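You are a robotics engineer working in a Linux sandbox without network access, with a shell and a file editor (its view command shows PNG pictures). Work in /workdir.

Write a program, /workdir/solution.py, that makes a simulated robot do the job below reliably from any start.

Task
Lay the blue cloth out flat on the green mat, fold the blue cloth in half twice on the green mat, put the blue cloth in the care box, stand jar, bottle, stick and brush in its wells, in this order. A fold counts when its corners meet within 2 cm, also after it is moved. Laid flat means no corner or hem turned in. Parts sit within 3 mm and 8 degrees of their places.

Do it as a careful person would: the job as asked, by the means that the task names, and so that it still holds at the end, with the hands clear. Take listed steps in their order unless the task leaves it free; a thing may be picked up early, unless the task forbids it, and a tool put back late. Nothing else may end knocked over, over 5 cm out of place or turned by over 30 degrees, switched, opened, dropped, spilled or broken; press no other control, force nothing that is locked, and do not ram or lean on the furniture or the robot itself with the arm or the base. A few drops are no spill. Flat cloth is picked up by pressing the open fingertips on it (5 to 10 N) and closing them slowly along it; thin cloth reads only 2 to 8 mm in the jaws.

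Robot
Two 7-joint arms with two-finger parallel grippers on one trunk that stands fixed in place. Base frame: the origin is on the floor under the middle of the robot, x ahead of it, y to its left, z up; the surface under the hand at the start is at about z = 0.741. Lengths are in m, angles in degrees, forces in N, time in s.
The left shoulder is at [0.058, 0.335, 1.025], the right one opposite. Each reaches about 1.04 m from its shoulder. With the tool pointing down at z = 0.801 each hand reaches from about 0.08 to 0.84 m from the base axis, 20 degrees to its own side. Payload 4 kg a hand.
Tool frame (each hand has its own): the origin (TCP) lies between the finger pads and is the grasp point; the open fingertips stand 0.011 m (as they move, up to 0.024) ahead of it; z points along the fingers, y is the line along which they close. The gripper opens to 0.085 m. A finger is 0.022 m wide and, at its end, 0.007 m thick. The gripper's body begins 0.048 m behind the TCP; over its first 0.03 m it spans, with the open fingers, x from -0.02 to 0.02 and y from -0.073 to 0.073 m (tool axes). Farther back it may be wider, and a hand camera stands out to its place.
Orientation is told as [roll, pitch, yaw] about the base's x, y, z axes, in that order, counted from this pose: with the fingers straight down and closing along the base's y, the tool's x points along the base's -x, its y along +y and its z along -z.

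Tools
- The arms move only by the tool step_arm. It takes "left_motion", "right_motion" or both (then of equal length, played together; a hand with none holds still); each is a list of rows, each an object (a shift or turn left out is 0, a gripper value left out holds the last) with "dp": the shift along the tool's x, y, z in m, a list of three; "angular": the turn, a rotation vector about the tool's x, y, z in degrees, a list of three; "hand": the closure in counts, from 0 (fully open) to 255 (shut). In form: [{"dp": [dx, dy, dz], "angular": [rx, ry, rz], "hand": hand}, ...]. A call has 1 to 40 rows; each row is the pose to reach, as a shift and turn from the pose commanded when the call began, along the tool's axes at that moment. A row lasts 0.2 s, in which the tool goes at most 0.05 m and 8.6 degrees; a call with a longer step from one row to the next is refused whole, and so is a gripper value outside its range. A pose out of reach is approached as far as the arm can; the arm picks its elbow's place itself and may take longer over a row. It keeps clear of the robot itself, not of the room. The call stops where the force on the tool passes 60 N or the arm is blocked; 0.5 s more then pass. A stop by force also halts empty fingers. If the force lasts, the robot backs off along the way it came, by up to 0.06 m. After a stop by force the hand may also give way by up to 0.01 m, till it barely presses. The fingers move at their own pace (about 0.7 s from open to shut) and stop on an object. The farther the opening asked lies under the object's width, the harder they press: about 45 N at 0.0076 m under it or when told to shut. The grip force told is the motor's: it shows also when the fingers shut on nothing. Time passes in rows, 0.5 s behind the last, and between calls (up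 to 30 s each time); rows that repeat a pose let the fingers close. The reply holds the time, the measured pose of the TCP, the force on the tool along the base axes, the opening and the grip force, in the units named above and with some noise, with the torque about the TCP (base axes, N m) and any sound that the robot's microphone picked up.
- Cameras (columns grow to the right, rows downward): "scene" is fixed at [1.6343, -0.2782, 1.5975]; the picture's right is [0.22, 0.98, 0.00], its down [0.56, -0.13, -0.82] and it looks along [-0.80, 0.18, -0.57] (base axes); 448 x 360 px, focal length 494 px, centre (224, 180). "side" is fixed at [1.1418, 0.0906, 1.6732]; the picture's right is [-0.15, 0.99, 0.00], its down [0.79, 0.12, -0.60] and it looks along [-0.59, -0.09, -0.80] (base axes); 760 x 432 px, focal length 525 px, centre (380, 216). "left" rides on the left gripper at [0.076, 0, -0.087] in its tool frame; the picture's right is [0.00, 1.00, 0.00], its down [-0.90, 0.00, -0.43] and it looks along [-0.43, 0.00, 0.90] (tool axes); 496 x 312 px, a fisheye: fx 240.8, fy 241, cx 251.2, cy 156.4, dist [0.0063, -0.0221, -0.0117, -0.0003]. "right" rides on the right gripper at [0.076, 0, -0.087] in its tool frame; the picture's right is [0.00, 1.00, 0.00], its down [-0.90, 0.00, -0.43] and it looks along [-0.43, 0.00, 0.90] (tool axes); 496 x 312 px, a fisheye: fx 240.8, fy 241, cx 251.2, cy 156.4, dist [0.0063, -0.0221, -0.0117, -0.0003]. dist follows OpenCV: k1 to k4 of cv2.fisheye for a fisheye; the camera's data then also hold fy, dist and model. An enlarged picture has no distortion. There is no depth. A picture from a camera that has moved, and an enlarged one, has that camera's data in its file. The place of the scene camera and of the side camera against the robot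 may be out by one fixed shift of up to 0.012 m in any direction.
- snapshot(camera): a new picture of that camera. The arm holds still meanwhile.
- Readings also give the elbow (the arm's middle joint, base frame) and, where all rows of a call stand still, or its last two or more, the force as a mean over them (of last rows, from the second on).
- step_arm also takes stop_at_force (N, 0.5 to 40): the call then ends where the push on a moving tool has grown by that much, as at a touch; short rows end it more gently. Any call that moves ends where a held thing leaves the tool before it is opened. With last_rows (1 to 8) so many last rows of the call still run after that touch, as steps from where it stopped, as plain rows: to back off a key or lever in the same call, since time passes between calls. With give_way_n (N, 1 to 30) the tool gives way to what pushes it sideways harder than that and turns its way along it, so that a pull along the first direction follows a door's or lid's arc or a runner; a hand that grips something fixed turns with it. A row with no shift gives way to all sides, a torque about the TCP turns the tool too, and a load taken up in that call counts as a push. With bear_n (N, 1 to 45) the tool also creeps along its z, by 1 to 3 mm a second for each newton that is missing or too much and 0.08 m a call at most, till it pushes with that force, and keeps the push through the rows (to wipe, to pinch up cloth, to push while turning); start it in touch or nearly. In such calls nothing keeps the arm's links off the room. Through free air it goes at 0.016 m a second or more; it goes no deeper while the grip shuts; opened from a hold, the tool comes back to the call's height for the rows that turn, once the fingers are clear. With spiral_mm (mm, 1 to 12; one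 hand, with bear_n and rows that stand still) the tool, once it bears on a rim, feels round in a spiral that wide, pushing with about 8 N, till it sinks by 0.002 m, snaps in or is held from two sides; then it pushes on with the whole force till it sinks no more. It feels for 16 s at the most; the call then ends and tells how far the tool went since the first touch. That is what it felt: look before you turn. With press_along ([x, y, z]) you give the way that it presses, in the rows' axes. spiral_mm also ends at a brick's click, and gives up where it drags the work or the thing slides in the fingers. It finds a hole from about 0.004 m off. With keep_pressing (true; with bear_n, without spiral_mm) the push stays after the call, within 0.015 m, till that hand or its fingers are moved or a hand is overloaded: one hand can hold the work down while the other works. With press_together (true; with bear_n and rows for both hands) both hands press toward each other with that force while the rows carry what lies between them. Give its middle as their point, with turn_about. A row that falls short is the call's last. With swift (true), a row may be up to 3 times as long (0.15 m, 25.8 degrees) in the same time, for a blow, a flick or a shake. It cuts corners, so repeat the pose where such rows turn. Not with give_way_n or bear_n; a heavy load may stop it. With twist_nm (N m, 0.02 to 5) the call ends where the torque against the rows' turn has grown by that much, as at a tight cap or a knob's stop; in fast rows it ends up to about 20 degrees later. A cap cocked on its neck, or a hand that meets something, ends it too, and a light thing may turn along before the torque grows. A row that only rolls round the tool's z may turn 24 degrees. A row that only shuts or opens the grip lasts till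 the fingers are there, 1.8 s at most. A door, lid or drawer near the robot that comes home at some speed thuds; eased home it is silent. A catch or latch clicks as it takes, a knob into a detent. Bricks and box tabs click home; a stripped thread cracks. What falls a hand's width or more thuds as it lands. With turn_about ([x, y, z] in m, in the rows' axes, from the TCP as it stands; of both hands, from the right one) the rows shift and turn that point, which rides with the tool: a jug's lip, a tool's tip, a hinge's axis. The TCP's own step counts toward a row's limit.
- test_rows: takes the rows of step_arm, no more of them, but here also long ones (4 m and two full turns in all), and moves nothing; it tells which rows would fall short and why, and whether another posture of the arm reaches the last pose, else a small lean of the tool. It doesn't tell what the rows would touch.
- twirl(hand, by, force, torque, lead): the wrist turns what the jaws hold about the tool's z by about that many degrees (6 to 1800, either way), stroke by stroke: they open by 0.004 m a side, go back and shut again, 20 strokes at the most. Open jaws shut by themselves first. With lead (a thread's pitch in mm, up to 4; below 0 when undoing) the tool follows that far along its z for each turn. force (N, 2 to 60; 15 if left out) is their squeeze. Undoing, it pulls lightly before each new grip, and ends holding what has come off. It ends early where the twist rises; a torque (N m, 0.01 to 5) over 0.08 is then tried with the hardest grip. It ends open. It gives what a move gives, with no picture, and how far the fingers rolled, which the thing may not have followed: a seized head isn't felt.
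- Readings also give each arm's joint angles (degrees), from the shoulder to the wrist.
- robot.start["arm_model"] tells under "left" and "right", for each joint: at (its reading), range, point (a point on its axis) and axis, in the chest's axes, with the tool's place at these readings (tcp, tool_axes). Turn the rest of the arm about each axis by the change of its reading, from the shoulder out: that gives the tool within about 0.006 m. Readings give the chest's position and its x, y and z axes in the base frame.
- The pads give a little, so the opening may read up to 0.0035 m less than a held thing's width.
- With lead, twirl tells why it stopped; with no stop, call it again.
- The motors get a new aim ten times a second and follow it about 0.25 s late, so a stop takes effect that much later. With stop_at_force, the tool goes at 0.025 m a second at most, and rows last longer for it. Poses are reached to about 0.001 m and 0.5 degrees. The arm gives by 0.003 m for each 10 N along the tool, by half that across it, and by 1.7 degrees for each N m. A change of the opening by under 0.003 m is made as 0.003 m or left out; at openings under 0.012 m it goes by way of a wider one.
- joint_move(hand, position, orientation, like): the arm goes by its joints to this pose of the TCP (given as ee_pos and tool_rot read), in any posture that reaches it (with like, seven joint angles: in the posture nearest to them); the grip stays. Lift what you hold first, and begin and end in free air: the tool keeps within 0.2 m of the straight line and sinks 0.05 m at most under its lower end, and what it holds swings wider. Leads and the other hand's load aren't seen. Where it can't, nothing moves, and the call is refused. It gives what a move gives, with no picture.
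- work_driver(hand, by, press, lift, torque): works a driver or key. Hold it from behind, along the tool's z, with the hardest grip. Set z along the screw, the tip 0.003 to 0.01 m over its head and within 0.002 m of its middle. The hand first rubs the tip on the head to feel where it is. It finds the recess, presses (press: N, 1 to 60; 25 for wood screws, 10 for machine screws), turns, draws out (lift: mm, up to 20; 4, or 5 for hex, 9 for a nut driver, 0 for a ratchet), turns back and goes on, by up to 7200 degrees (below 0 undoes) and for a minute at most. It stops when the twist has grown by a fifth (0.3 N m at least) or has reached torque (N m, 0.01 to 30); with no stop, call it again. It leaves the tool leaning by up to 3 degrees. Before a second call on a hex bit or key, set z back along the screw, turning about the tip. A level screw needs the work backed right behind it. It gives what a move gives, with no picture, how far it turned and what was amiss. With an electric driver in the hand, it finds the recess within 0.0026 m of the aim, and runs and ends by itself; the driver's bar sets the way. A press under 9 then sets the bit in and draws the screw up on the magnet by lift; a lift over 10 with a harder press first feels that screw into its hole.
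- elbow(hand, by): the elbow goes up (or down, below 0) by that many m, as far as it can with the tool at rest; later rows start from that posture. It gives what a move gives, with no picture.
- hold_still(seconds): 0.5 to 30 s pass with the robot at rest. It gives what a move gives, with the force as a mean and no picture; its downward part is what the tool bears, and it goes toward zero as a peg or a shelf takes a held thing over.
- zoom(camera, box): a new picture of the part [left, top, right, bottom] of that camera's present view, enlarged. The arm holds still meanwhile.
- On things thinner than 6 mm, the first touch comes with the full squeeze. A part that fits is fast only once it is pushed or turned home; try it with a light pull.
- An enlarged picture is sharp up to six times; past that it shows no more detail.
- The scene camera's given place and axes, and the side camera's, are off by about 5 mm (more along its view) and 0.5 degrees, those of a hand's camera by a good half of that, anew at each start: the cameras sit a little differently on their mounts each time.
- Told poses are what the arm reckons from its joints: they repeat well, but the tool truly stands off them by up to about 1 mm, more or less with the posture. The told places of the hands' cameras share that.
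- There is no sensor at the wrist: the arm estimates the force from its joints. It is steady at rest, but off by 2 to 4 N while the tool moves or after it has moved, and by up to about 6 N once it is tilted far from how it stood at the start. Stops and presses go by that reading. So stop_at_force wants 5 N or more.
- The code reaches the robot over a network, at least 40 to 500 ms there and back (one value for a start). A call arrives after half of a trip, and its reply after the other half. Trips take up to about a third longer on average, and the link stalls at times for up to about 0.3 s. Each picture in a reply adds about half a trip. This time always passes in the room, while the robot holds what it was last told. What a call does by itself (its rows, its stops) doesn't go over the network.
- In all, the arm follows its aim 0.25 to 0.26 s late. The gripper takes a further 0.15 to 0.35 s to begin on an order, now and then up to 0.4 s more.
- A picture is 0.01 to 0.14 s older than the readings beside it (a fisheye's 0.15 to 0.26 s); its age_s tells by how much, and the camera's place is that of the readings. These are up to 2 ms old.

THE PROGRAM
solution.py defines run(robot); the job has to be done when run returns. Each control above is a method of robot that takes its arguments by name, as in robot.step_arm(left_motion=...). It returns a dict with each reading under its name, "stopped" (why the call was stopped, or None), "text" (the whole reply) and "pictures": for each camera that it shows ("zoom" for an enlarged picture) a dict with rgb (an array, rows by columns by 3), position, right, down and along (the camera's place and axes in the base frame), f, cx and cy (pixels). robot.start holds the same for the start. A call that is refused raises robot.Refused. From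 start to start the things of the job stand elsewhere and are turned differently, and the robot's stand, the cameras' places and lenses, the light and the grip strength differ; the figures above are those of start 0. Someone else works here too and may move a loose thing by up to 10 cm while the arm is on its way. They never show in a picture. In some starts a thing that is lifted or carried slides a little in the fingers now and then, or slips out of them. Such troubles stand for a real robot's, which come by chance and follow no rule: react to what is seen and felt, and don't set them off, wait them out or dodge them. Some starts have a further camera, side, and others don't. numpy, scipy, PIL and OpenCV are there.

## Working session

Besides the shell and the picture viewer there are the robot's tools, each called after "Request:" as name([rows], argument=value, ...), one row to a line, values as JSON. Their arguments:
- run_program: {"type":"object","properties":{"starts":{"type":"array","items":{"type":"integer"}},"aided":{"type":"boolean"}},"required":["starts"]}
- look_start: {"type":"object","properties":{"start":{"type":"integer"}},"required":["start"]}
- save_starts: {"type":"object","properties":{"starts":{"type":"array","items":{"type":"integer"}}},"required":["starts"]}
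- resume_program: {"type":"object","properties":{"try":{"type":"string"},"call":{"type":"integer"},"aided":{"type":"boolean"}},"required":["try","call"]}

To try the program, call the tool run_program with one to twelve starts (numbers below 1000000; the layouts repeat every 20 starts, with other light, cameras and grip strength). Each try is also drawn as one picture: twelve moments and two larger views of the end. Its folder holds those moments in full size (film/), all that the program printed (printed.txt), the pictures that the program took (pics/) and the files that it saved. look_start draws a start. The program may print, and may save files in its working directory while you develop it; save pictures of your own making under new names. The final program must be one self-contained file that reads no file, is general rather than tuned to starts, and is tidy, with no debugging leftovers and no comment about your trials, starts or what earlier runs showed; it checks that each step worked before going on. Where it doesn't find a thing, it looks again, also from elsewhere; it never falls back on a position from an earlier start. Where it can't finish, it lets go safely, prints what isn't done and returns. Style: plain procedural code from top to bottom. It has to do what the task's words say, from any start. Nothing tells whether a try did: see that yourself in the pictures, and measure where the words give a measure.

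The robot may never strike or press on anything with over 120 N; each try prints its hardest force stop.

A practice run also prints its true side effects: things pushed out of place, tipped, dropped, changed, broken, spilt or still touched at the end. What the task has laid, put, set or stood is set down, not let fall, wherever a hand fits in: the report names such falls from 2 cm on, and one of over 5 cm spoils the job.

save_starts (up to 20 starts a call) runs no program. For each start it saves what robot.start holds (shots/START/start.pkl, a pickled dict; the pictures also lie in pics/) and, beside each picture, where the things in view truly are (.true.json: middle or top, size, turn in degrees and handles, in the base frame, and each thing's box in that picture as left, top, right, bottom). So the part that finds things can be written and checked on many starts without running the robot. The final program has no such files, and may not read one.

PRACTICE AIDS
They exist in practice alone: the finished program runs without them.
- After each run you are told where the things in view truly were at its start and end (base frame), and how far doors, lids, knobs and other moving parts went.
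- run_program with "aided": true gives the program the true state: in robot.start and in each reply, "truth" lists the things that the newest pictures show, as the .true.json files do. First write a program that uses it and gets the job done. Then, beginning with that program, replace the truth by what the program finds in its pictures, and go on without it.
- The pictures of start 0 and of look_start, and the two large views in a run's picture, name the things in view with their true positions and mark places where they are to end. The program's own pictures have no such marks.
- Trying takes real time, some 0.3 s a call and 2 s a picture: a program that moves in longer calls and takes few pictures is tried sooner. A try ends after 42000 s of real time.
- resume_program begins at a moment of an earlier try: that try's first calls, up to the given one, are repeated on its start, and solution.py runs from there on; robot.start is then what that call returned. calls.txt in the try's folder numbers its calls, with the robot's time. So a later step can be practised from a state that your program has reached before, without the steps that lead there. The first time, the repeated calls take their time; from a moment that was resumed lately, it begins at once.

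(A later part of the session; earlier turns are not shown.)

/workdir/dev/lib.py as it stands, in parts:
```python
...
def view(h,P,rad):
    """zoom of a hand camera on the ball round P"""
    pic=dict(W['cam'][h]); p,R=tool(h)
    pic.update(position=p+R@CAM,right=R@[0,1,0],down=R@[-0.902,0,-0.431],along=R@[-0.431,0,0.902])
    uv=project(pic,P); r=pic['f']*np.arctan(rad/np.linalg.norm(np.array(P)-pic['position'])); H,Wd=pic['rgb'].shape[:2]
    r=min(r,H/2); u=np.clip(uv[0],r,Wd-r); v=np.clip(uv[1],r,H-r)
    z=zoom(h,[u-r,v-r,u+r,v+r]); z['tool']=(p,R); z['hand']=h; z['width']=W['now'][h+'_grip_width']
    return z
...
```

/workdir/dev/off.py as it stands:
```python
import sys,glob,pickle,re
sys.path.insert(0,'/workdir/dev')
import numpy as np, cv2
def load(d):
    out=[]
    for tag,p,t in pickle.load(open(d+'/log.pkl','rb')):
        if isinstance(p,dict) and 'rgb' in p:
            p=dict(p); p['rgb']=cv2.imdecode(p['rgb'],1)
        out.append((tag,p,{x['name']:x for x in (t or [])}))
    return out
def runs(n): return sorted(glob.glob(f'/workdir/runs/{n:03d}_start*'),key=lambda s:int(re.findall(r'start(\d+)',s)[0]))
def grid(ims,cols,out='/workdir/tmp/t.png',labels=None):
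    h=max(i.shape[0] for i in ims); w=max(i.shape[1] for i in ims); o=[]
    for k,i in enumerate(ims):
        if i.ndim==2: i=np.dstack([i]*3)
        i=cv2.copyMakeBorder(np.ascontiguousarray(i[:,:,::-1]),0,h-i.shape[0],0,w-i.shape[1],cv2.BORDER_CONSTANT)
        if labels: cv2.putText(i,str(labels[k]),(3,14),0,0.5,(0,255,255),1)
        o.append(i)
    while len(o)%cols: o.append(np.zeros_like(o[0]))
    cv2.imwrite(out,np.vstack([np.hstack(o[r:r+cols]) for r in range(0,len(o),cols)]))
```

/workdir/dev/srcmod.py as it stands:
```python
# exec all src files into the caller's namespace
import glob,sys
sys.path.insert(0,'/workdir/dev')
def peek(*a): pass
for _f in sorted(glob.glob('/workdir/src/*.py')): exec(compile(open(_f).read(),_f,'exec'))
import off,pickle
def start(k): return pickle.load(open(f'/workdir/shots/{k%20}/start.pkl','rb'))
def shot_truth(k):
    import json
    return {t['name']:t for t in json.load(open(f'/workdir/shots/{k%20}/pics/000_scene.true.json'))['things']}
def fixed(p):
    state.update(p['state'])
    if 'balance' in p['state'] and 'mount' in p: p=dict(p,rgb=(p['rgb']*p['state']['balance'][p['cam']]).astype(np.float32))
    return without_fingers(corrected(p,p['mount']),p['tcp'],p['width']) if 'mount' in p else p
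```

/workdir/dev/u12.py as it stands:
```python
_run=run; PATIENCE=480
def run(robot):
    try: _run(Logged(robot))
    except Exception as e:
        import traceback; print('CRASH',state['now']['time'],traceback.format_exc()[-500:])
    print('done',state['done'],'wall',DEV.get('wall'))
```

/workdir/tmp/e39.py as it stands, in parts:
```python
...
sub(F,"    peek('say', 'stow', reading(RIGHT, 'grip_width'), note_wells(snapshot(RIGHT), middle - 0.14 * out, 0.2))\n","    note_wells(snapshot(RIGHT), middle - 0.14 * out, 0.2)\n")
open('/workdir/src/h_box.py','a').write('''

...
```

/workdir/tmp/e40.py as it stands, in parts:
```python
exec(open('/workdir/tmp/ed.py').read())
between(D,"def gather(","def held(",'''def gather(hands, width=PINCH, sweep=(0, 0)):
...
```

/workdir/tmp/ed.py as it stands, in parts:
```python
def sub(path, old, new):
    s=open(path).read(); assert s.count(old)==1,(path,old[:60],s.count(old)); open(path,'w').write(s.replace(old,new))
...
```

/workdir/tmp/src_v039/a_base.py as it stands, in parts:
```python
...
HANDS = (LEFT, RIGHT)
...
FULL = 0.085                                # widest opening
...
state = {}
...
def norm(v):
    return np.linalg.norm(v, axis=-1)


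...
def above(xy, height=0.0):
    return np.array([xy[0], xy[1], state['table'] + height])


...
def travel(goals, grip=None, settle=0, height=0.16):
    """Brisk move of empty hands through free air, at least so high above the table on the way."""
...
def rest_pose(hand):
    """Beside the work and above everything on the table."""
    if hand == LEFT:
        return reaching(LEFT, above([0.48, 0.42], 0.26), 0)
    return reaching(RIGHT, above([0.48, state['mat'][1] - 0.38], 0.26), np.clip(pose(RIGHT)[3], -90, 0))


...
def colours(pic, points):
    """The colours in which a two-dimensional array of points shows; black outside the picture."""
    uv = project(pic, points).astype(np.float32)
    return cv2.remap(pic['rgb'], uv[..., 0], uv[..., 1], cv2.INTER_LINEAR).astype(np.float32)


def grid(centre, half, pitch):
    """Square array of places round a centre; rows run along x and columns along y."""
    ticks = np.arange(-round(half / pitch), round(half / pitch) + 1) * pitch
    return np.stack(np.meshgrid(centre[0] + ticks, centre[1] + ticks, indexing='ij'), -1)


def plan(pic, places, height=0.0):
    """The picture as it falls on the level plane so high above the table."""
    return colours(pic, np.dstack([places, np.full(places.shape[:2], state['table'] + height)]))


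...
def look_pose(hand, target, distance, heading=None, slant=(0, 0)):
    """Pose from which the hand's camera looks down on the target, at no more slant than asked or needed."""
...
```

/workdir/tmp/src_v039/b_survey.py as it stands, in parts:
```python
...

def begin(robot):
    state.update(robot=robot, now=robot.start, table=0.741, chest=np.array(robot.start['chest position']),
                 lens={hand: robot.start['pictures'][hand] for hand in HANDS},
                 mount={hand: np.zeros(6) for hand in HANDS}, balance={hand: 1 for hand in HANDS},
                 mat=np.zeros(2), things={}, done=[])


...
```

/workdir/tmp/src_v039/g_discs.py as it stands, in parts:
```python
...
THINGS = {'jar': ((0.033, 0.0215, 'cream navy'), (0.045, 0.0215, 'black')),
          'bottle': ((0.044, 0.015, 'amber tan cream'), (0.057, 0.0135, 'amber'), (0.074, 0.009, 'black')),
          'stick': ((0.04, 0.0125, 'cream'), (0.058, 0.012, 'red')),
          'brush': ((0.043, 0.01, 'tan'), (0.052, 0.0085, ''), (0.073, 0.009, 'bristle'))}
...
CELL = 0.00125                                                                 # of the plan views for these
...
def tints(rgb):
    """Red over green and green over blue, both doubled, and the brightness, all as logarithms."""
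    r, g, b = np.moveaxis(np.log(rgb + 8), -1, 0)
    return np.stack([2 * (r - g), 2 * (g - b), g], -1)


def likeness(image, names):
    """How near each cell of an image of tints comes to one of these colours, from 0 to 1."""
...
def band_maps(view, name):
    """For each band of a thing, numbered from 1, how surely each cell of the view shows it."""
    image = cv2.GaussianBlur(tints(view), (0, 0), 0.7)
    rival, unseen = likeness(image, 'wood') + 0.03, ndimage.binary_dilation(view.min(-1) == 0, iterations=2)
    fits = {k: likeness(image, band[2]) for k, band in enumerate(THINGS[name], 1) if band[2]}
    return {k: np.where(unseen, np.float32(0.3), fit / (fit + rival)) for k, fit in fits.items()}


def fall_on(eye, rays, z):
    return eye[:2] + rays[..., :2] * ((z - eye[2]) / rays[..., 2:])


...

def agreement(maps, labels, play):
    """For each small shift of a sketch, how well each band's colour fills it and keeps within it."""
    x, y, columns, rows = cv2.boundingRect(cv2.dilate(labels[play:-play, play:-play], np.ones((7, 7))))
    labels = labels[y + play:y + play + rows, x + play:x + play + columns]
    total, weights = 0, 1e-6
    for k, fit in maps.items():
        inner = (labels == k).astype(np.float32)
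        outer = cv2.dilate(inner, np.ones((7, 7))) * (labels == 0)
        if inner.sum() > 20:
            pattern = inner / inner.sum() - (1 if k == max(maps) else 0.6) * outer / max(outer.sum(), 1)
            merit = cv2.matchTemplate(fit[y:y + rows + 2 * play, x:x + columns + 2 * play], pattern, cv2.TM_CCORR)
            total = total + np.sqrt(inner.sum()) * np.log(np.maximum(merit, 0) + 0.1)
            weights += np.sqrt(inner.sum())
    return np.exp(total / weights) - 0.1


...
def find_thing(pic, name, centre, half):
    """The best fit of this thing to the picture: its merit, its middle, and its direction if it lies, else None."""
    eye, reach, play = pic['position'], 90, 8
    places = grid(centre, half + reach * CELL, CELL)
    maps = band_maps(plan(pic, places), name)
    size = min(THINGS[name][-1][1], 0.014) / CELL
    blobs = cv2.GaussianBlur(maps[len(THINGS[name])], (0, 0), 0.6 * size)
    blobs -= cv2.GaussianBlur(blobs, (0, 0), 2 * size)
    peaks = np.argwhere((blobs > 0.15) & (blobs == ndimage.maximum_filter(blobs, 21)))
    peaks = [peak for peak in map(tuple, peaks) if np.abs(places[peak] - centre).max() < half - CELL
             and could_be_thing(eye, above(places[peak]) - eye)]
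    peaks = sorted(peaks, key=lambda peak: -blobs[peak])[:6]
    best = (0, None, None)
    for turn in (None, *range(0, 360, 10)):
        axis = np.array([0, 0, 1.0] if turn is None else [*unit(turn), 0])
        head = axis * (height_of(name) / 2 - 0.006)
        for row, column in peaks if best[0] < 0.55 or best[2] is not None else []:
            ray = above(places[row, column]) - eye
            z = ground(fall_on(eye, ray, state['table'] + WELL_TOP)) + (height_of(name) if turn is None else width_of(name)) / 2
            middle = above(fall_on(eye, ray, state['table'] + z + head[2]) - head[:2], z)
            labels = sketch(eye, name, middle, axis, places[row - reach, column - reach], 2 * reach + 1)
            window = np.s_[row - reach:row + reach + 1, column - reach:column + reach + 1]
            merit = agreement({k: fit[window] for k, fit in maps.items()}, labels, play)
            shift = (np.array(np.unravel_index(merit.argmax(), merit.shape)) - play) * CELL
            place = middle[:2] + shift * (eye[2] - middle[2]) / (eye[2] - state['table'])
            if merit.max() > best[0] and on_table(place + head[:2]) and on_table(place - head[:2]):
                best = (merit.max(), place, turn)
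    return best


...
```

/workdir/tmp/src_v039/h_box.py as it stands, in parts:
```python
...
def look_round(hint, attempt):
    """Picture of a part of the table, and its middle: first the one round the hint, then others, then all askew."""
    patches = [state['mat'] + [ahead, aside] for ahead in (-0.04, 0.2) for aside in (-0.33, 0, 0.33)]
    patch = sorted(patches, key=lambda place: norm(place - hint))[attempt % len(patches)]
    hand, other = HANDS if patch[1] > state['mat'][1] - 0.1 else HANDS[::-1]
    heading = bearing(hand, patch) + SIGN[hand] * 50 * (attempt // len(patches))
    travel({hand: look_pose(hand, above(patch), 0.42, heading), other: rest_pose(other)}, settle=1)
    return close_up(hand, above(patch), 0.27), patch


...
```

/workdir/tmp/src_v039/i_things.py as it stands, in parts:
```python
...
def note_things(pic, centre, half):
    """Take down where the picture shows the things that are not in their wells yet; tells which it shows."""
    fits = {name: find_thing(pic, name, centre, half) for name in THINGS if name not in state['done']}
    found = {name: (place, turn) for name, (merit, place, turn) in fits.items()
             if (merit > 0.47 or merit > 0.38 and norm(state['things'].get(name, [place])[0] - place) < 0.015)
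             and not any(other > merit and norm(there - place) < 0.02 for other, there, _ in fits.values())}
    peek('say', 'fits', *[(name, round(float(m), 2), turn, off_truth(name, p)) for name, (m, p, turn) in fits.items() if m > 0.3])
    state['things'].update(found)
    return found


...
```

View /workdir/tmp/t.png

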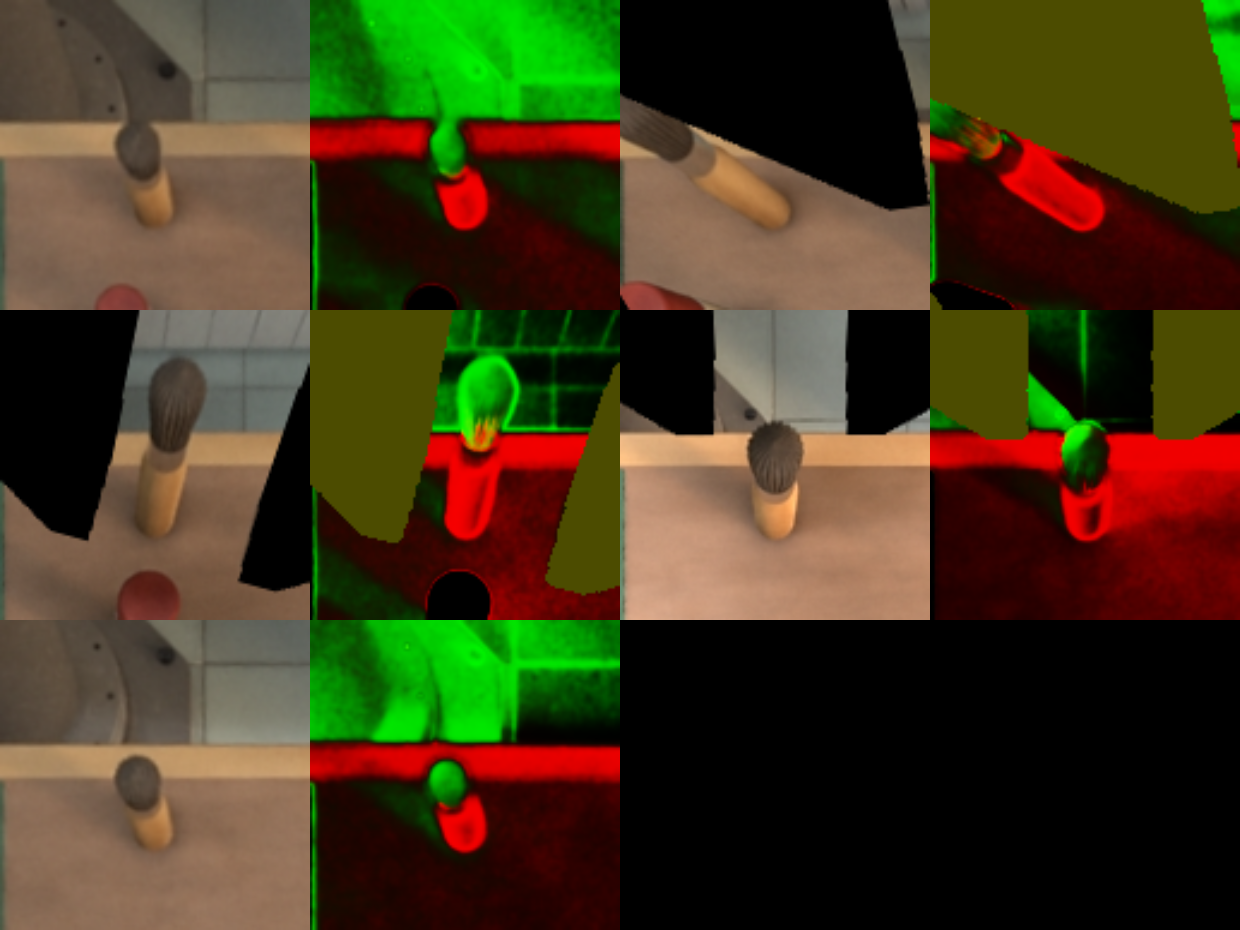

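```bash
cd /workdir; cat > tmp/w4.py <<'EOF'
import sys,re,time; sys.path.insert(0,'/workdir/dev')
from srcmod import *
NAMES={'jar':'polish jar','bottle':'dip bottle','stick':'rouge stick','brush':'dusting brush'}
mode=sys.argv[1]; only=sys.argv[2].split(','); gain=float(sys.argv[3]) if len(sys.argv)>3 else 1
if mode.startswith('new'):
    wf=float(mode[3:])
    def band_maps(view, name):
        image = cv2.GaussianBlur(tints(view), (0, 0), 0.7)
        small = cv2.medianBlur(np.clip(view[::4, ::4], 0, 255).astype(np.uint8), 15)
        around = tints(cv2.resize(small, view.shape[1::-1]).astype(np.float32))
        rival = np.maximum(np.exp(-0.5 * (norm((image - around) * [1, 1, 0.6]) / 0.13) ** 2), wf * likeness(image, 'wood')) + 0.03
        unseen = ndimage.binary_dilation(view.min(-1) == 0, iterations=2)
        fits = {k: likeness(image, band[2]) for k, band in enumerate(THINGS[name], 1) if band[2]}
        return {k: np.where(unseen, np.float32(0.3), fit / (fit + rival)).astype(np.float32) for k, fit in fits.items()}
R={n:([],[],[]) for n in only}
for n in (22,39):
  for d in off.runs(n):
    for i,(tag,p,T) in enumerate(off.load(d)):
        if not(isinstance(p,dict) and 'rgb' in p and 'reach_over' in tag) or p['cam'] not in HANDS: continue
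        p['state'].setdefault('balance',{h:1 for h in HANDS}); pic=fixed(p); pic['rgb']=np.minimum(pic['rgb']*gain,255).astype(np.float32)
        c=fall_on(pic['position'],pic['along'],state['table']+0.03); half=0.25 if 'look_round' in tag else 0.16
        for name in only:
            if name in state['done']: continue
            t=T.get(NAMES[name]); m,pl,turn=find_thing(pic,name,c,half); vis=False
            if t is not None:
                P=np.array(t['centre']); vis=np.abs(P[:2]-c).max()<half-0.04 and colours(pic,np.array([[P+[0,0,z] for z in ((-0.02,0,0.035) if t['tilt']<45 else (0,))]])).min()>0
            good=t is not None and pl is not None and norm(pl-P[:2])<0.012 and (turn is None)==(t['tilt']<45)
            key=f"{n}:{d.split('start')[-1]}:{i}"
            if good and vis: R[name][0].append((round(float(m),2),key))
            if not good: R[name][1].append((round(float(m),2),key))
            if vis and not good: R[name][2].append(key)
for name,(g,b,miss) in R.items():
    print(mode,gain,name,len(g),'pct',np.percentile([x[0] for x in g],[5,20,50]).round(2),'low',sorted(g)[:5],'\n   false',sorted(b)[::-1][:6],'\n   missed',miss)
EOF
(time python3 tmp/w4.py old brush) > tmp/o1.txt 2>&1 & (python3 tmp/w4.py new0.3 brush) > tmp/o2.txt 2>&1; wait; cat tmp/o1.txt tmp/o2.txt
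```

```text
old 1 brush 71 pct [0.46 0.55 0.64] low [(0.37, '39:43:74'), (0.41, '39:43:63'), (0.44, '22:6:23'), (0.45, '39:43:92'), (0.47, '22:0:18')] 
   false [(0.55, '22:2:17'), (0.49, '39:45:65'), (0.47, '22:3:11'), (0.45, '22:6:25'), (0.45, '22:14:19'), (0.44, '22:14:35')] 
   missed ['22:2:17', '22:6:25', '22:14:15', '22:19:11', '39:43:79', '39:43:93']

real	1m13.013s
user	1m10.040s
sys	0m1.863s
new0.3 1 brush 71 pct [0.46 0.55 0.64] low [(0.37, '39:43:74'), (0.41, '39:43:63'), (0.44, '22:6:23'), (0.45, '39:43:92'), (0.47, '22:0:18')] 
   false [(0.55, '22:2:17'), (0.49, '39:45:65'), (0.47, '22:3:11'), (0.45, '22:6:25'), (0.45, '22:14:19'), (0.44, '22:14:35')] 
   missed ['22:2:17', '22:6:25', '22:14:15', '22:19:11', '39:43:79', '39:43:93']
```

```bash
cd /workdir; sed -i 's/^R={n:/import srcmod; srcmod.band_maps=band_maps\nR={n:/' tmp/w4.py; (python3 tmp/w4.py new0.0 brush; python3 tmp/w4.py new0.1 brush) > tmp/o1.txt 2>&1 & (python3 tmp/w4.py new0.3 brush;  python3 tmp/w4.py new0.6 brush) > tmp/o2.txt 2>&1; wait; cat tmp/o1.txt tmp/o2.txt
```

```text
new0.0 1 brush 71 pct [0.46 0.58 0.68] low [(0.41, '22:19:11'), (0.43, '22:6:25'), (0.45, '39:43:79'), (0.45, '39:43:93'), (0.47, '22:14:25')] 
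   false [(0.68, '22:13:22'), (0.59, '22:2:17'), (0.58, '22:6:26'), (0.58, '22:2:19'), (0.58, '22:2:18'), (0.55, '22:19:28')] 
   missed ['22:2:17', '22:2:18', '22:2:19', '22:6:23', '22:13:22', '22:14:15']
new0.1 1 brush 71 pct [0.47 0.58 0.68] low [(0.41, '22:19:11'), (0.43, '22:6:25'), (0.43, '39:43:79'), (0.44, '39:43:93'), (0.5, '39:40:63')] 
   false [(0.67, '22:13:22'), (0.58, '22:2:19'), (0.58, '22:2:17'), (0.57, '22:2:18'), (0.51, '22:6:26'), (0.49, '22:6:23')] 
   missed ['22:2:17', '22:2:18', '22:2:19', '22:6:23', '22:13:22', '22:14:15']
new0.3 1 brush 72 pct [0.41 0.57 0.67] low [(0.33, '22:14:15'), (0.38, '39:43:79'), (0.39, '39:43:93'), (0.4, '22:19:11'), (0.42, '22:6:25')] 
   false [(0.61, '22:13:22'), (0.57, '22:2:19'), (0.57, '22:2:17'), (0.56, '22:2:18'), (0.47, '22:6:23'), (0.46, '22:6:26')] 
   missed ['22:2:17', '22:2:18', '22:2:19', '22:6:23', '22:13:22']
new0.6 1 brush 71 pct [0.48 0.56 0.66] low [(0.33, '39:43:79'), (0.34, '39:43:93'), (0.4, '22:19:11'), (0.47, '39:43:63'), (0.49, '39:43:74')] 
   false [(0.56, '22:2:19'), (0.56, '22:2:18'), (0.56, '22:2:17'), (0.46, '22:3:11'), (0.45, '39:45:65'), (0.45, '22:6:23')] 
   missed ['22:2:17', '22:2:18', '22:2:19', '22:6:23', '22:6:25', '22:14:15']
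```

```bash
cd /workdir; cat > tmp/w5.py <<'EOF'
import sys; sys.argv=['x','new0.1','brush']
s=open('/workdir/tmp/w4.py').read(); exec(s[:s.index('R={n:')])
ims=[];lab=[]
for key in ('22:13:22','22:2:17','22:2:18','22:6:23','22:6:26','22:14:15'):
    n,st,i=key.split(':'); tag,p,T=off.load(f'/workdir/runs/{int(n):03d}_start{st}')[int(i)]; p['state'].setdefault('balance',{h:1 for h in HANDS}); pic=fixed(p)
    c=fall_on(pic['position'],pic['along'],state['table']+0.03); half=0.25 if 'look_round' in tag else 0.16
    m,pl,turn=find_thing(pic,'brush',c,half); t=T.get('dusting brush',{}); print(key,tag,m,pl,turn,t.get('centre'),t.get('tilt'))
    v=plan(pic,grid(pl,0.09,CELL)); mm=band_maps(v,'brush'); lab+=[key,'']
    ims+=[cv2.resize(x,None,fx=2,fy=2) for x in (np.clip(v,0,255).astype(np.uint8),np.dstack([mm[1],mm[3],0*mm[1]]).__mul__(255).astype(np.uint8))]
off.grid(ims,6,labels=lab)
EOF
python3 tmp/w5.py
```

```text
22:13:22 stand_in_well/reach_over 0.6685571 [0.52049435 0.40544189] None [0.493, 0.402, 0.75] 90
22:2:17 stand_in_well/reach_over 0.58230335 [ 0.45212827 -0.01492113] None [0.448, -0.015, 0.752] 90
22:2:18 stand_in_well/reach_over 0.5733159 [ 0.45163032 -0.01528486] None [0.448, -0.015, 0.752] 90
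22:6:23 stand_in_well/reach_over 0.4854839 [ 0.50330535 -0.34937183] 190 [0.507, -0.529, 0.771] 63
22:6:26 reach_over/look_round 0.5103331 [ 0.46640161 -0.38155911] 80 [0.507, -0.529, 0.771] 63
22:14:15 stand_in_well/reach_over 0.30277616 [0.48211247 0.16053793] 180 [0.498, 0.157, 0.777] 0
```

View /workdir/tmp/t.png

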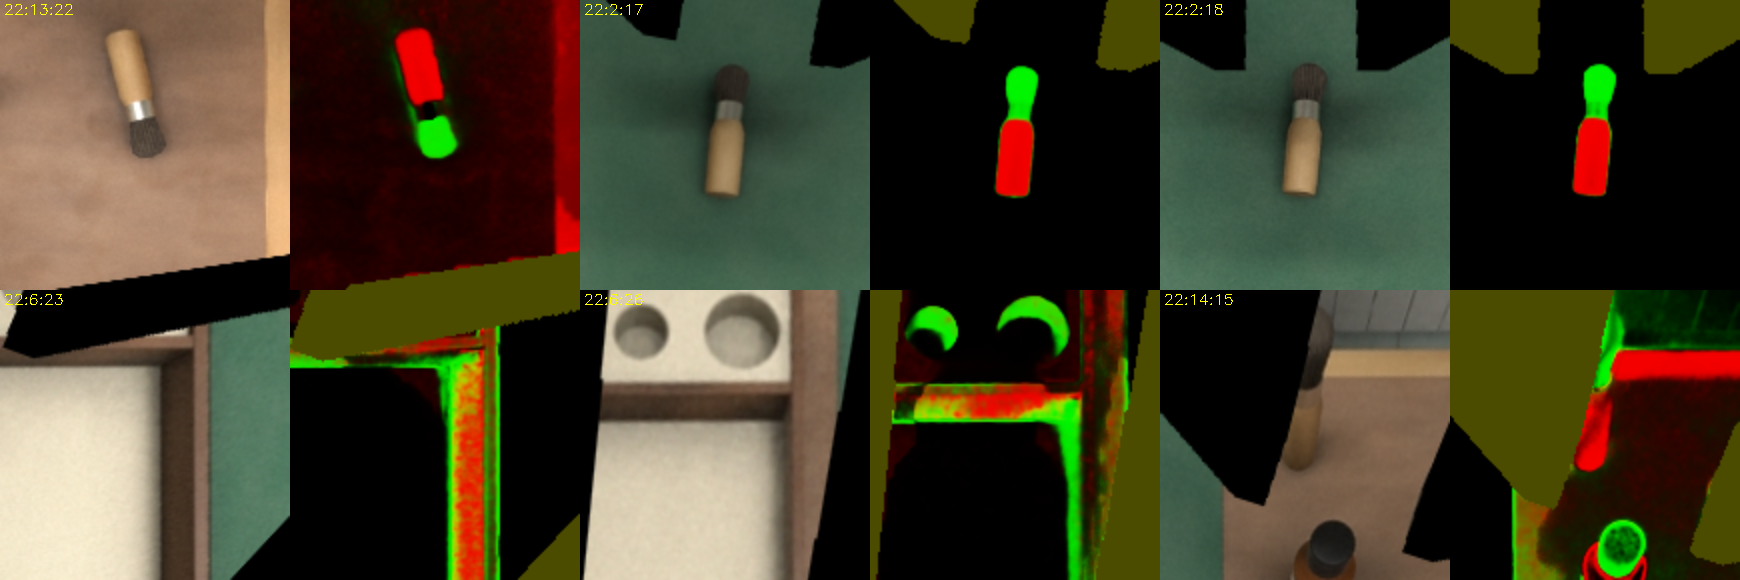

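```bash
cd /workdir; cat > tmp/e41.py <<'EOF'
exec(open('/workdir/tmp/ed.py').read())
sub(G,"""    rival, unseen = likeness(image, 'wood') + 0.03, ndimage.binary_dilation(view.min(-1) == 0, iterations=2)
""","""    coarse = cv2.medianBlur(np.clip(view[::4, ::4], 0, 255).astype(np.uint8), 15)
    contrast = norm((image - tints(cv2.resize(coarse, view.shape[1::-1]).astype(np.float32))) * [1, 1, 0.6])
    rival = np.maximum(np.exp(-0.5 * (contrast / 0.13) ** 2), 0.25 * likeness(image, 'wood')).astype(np.float32) + 0.03
    unseen = ndimage.binary_dilation(view.min(-1) == 0, iterations=2)
""")
sub(G,"for row, column in peaks if best[0] < 0.55 or best[2] is not None else []:","for row, column in peaks:")
sub(G,"labels, play)\n            shift","labels, play) - 0.03 * (turn is not None)\n            shift")
sub(G,"-blobs[peak])[:6]","-blobs[peak])[:5]")
sub(I,"merit > 0.47 or merit > 0.38 and","merit > 0.47 or merit > 0.33 and")
sub('/workdir/src/h_box.py',"""    travel({hand: look_pose(hand, above(patch), 0.42, heading), other: rest_pose(other)}, settle=1)""","""    travel({hand: look_pose(hand, above(patch), 0.42, heading), other: rest_pose(other)}, {hand: FULL}, settle=1)""")
sub('/workdir/src/h_box.py',"for ahead in (-0.04, 0.2)","for ahead in (-0.06, 0.2)")
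EOF
cat tmp/ed.py | tail -3; python3 tmp/e41.py; (time python3 tmp/w4.py old brush,jar) > tmp/o1.txt 2>&1 & (python3 tmp/w4.py old bottle,stick) > tmp/o2.txt 2>&1; wait; cat tmp/o1.txt tmp/o2.txt
```

```text
def between(path,a,b,new):
    s=open(path).read(); i=s.index(a); j=s.index(b,i) if b else len(s); open(path,'w').write(s[:i]+new+s[j:])
A,B,C,D,E,F,G,H,I=['/workdir/src/'+n+'.py' for n in 'a_base b_survey c_outline d_handle e_spread f_fold g_discs h_box i_things'.split()]; W='/workdir/dev/wrap.py'
old 1 brush 74 pct [0.51 0.58 0.68] low [(0.39, '39:43:79'), (0.4, '39:43:93'), (0.41, '22:19:11'), (0.5, '39:40:63'), (0.51, '39:43:63')] 
   false [(0.45, '22:6:23'), (0.44, '22:6:26'), (0.44, '22:3:11'), (0.42, '22:6:25'), (0.42, '22:3:19'), (0.42, '22:19:10')] 
   missed ['22:6:23', '22:6:25', '22:14:15']
old 1 jar 55 pct [0.47 0.58 0.65] low [(0.28, '22:0:25'), (0.32, '22:0:12'), (0.45, '22:13:16'), (0.48, '22:13:10'), (0.51, '39:40:64')] 
   false [(0.34, '22:1:19'), (0.33, '22:0:21'), (0.3, '22:0:20'), (0.28, '22:0:22'), (0.28, '22:0:11'), (0.27, '22:0:19')] 
   missed []

real	1m53.910s
user	1m49.177s
sys	0m2.945s
old 1 bottle 74 pct [0.46 0.61 0.64] low [(0.4, '22:10:10'), (0.42, '39:45:60'), (0.45, '22:14:27'), (0.46, '22:0:12'), (0.46, '22:14:19')] 
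   false [(0.26, '22:14:26'), (0.25, '22:3:15'), (0.25, '22:3:13'), (0.23, '22:3:14'), (0.23, '22:14:37'), (0.22, '39:43:65')] 
   missed ['22:10:11', '22:13:13', '22:14:22']
old 1 stick 72 pct [0.59 0.64 0.74] low [(0.47, '22:13:22'), (0.53, '22:13:23'), (0.54, '22:2:10'), (0.58, '39:43:63'), (0.6, '22:5:10')] 
   false [(0.24, '22:1:18'), (0.22, '22:14:15'), (0.16, '39:42:65'), (0.16, '39:42:60'), (0.16, '39:41:73'), (0.16, '39:41:68')] 
   missed []
```

```bash
cd /workdir; sed -i "s/^def begin(robot):/def begin(robot):/" src/b_survey.py; sed -i 's/PATIENCE=480/PATIENCE=450/' dev/u12.py; bash dev/mk.sh dev/u12.py; timeout 550 python3 dev/fake.py 7 2>&1 | tail -4
```

```text
1807 solution.py
  fake: left heading 172 ['travel', 'survey_mat', 'run', 'run', '<module>']
Stopped: the jar could not be stood in its well. Not in the box: jar, bottle, stick, brush.
done [] wall (0.209, 160.2)
calls 126 time 253
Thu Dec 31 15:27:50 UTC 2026
```

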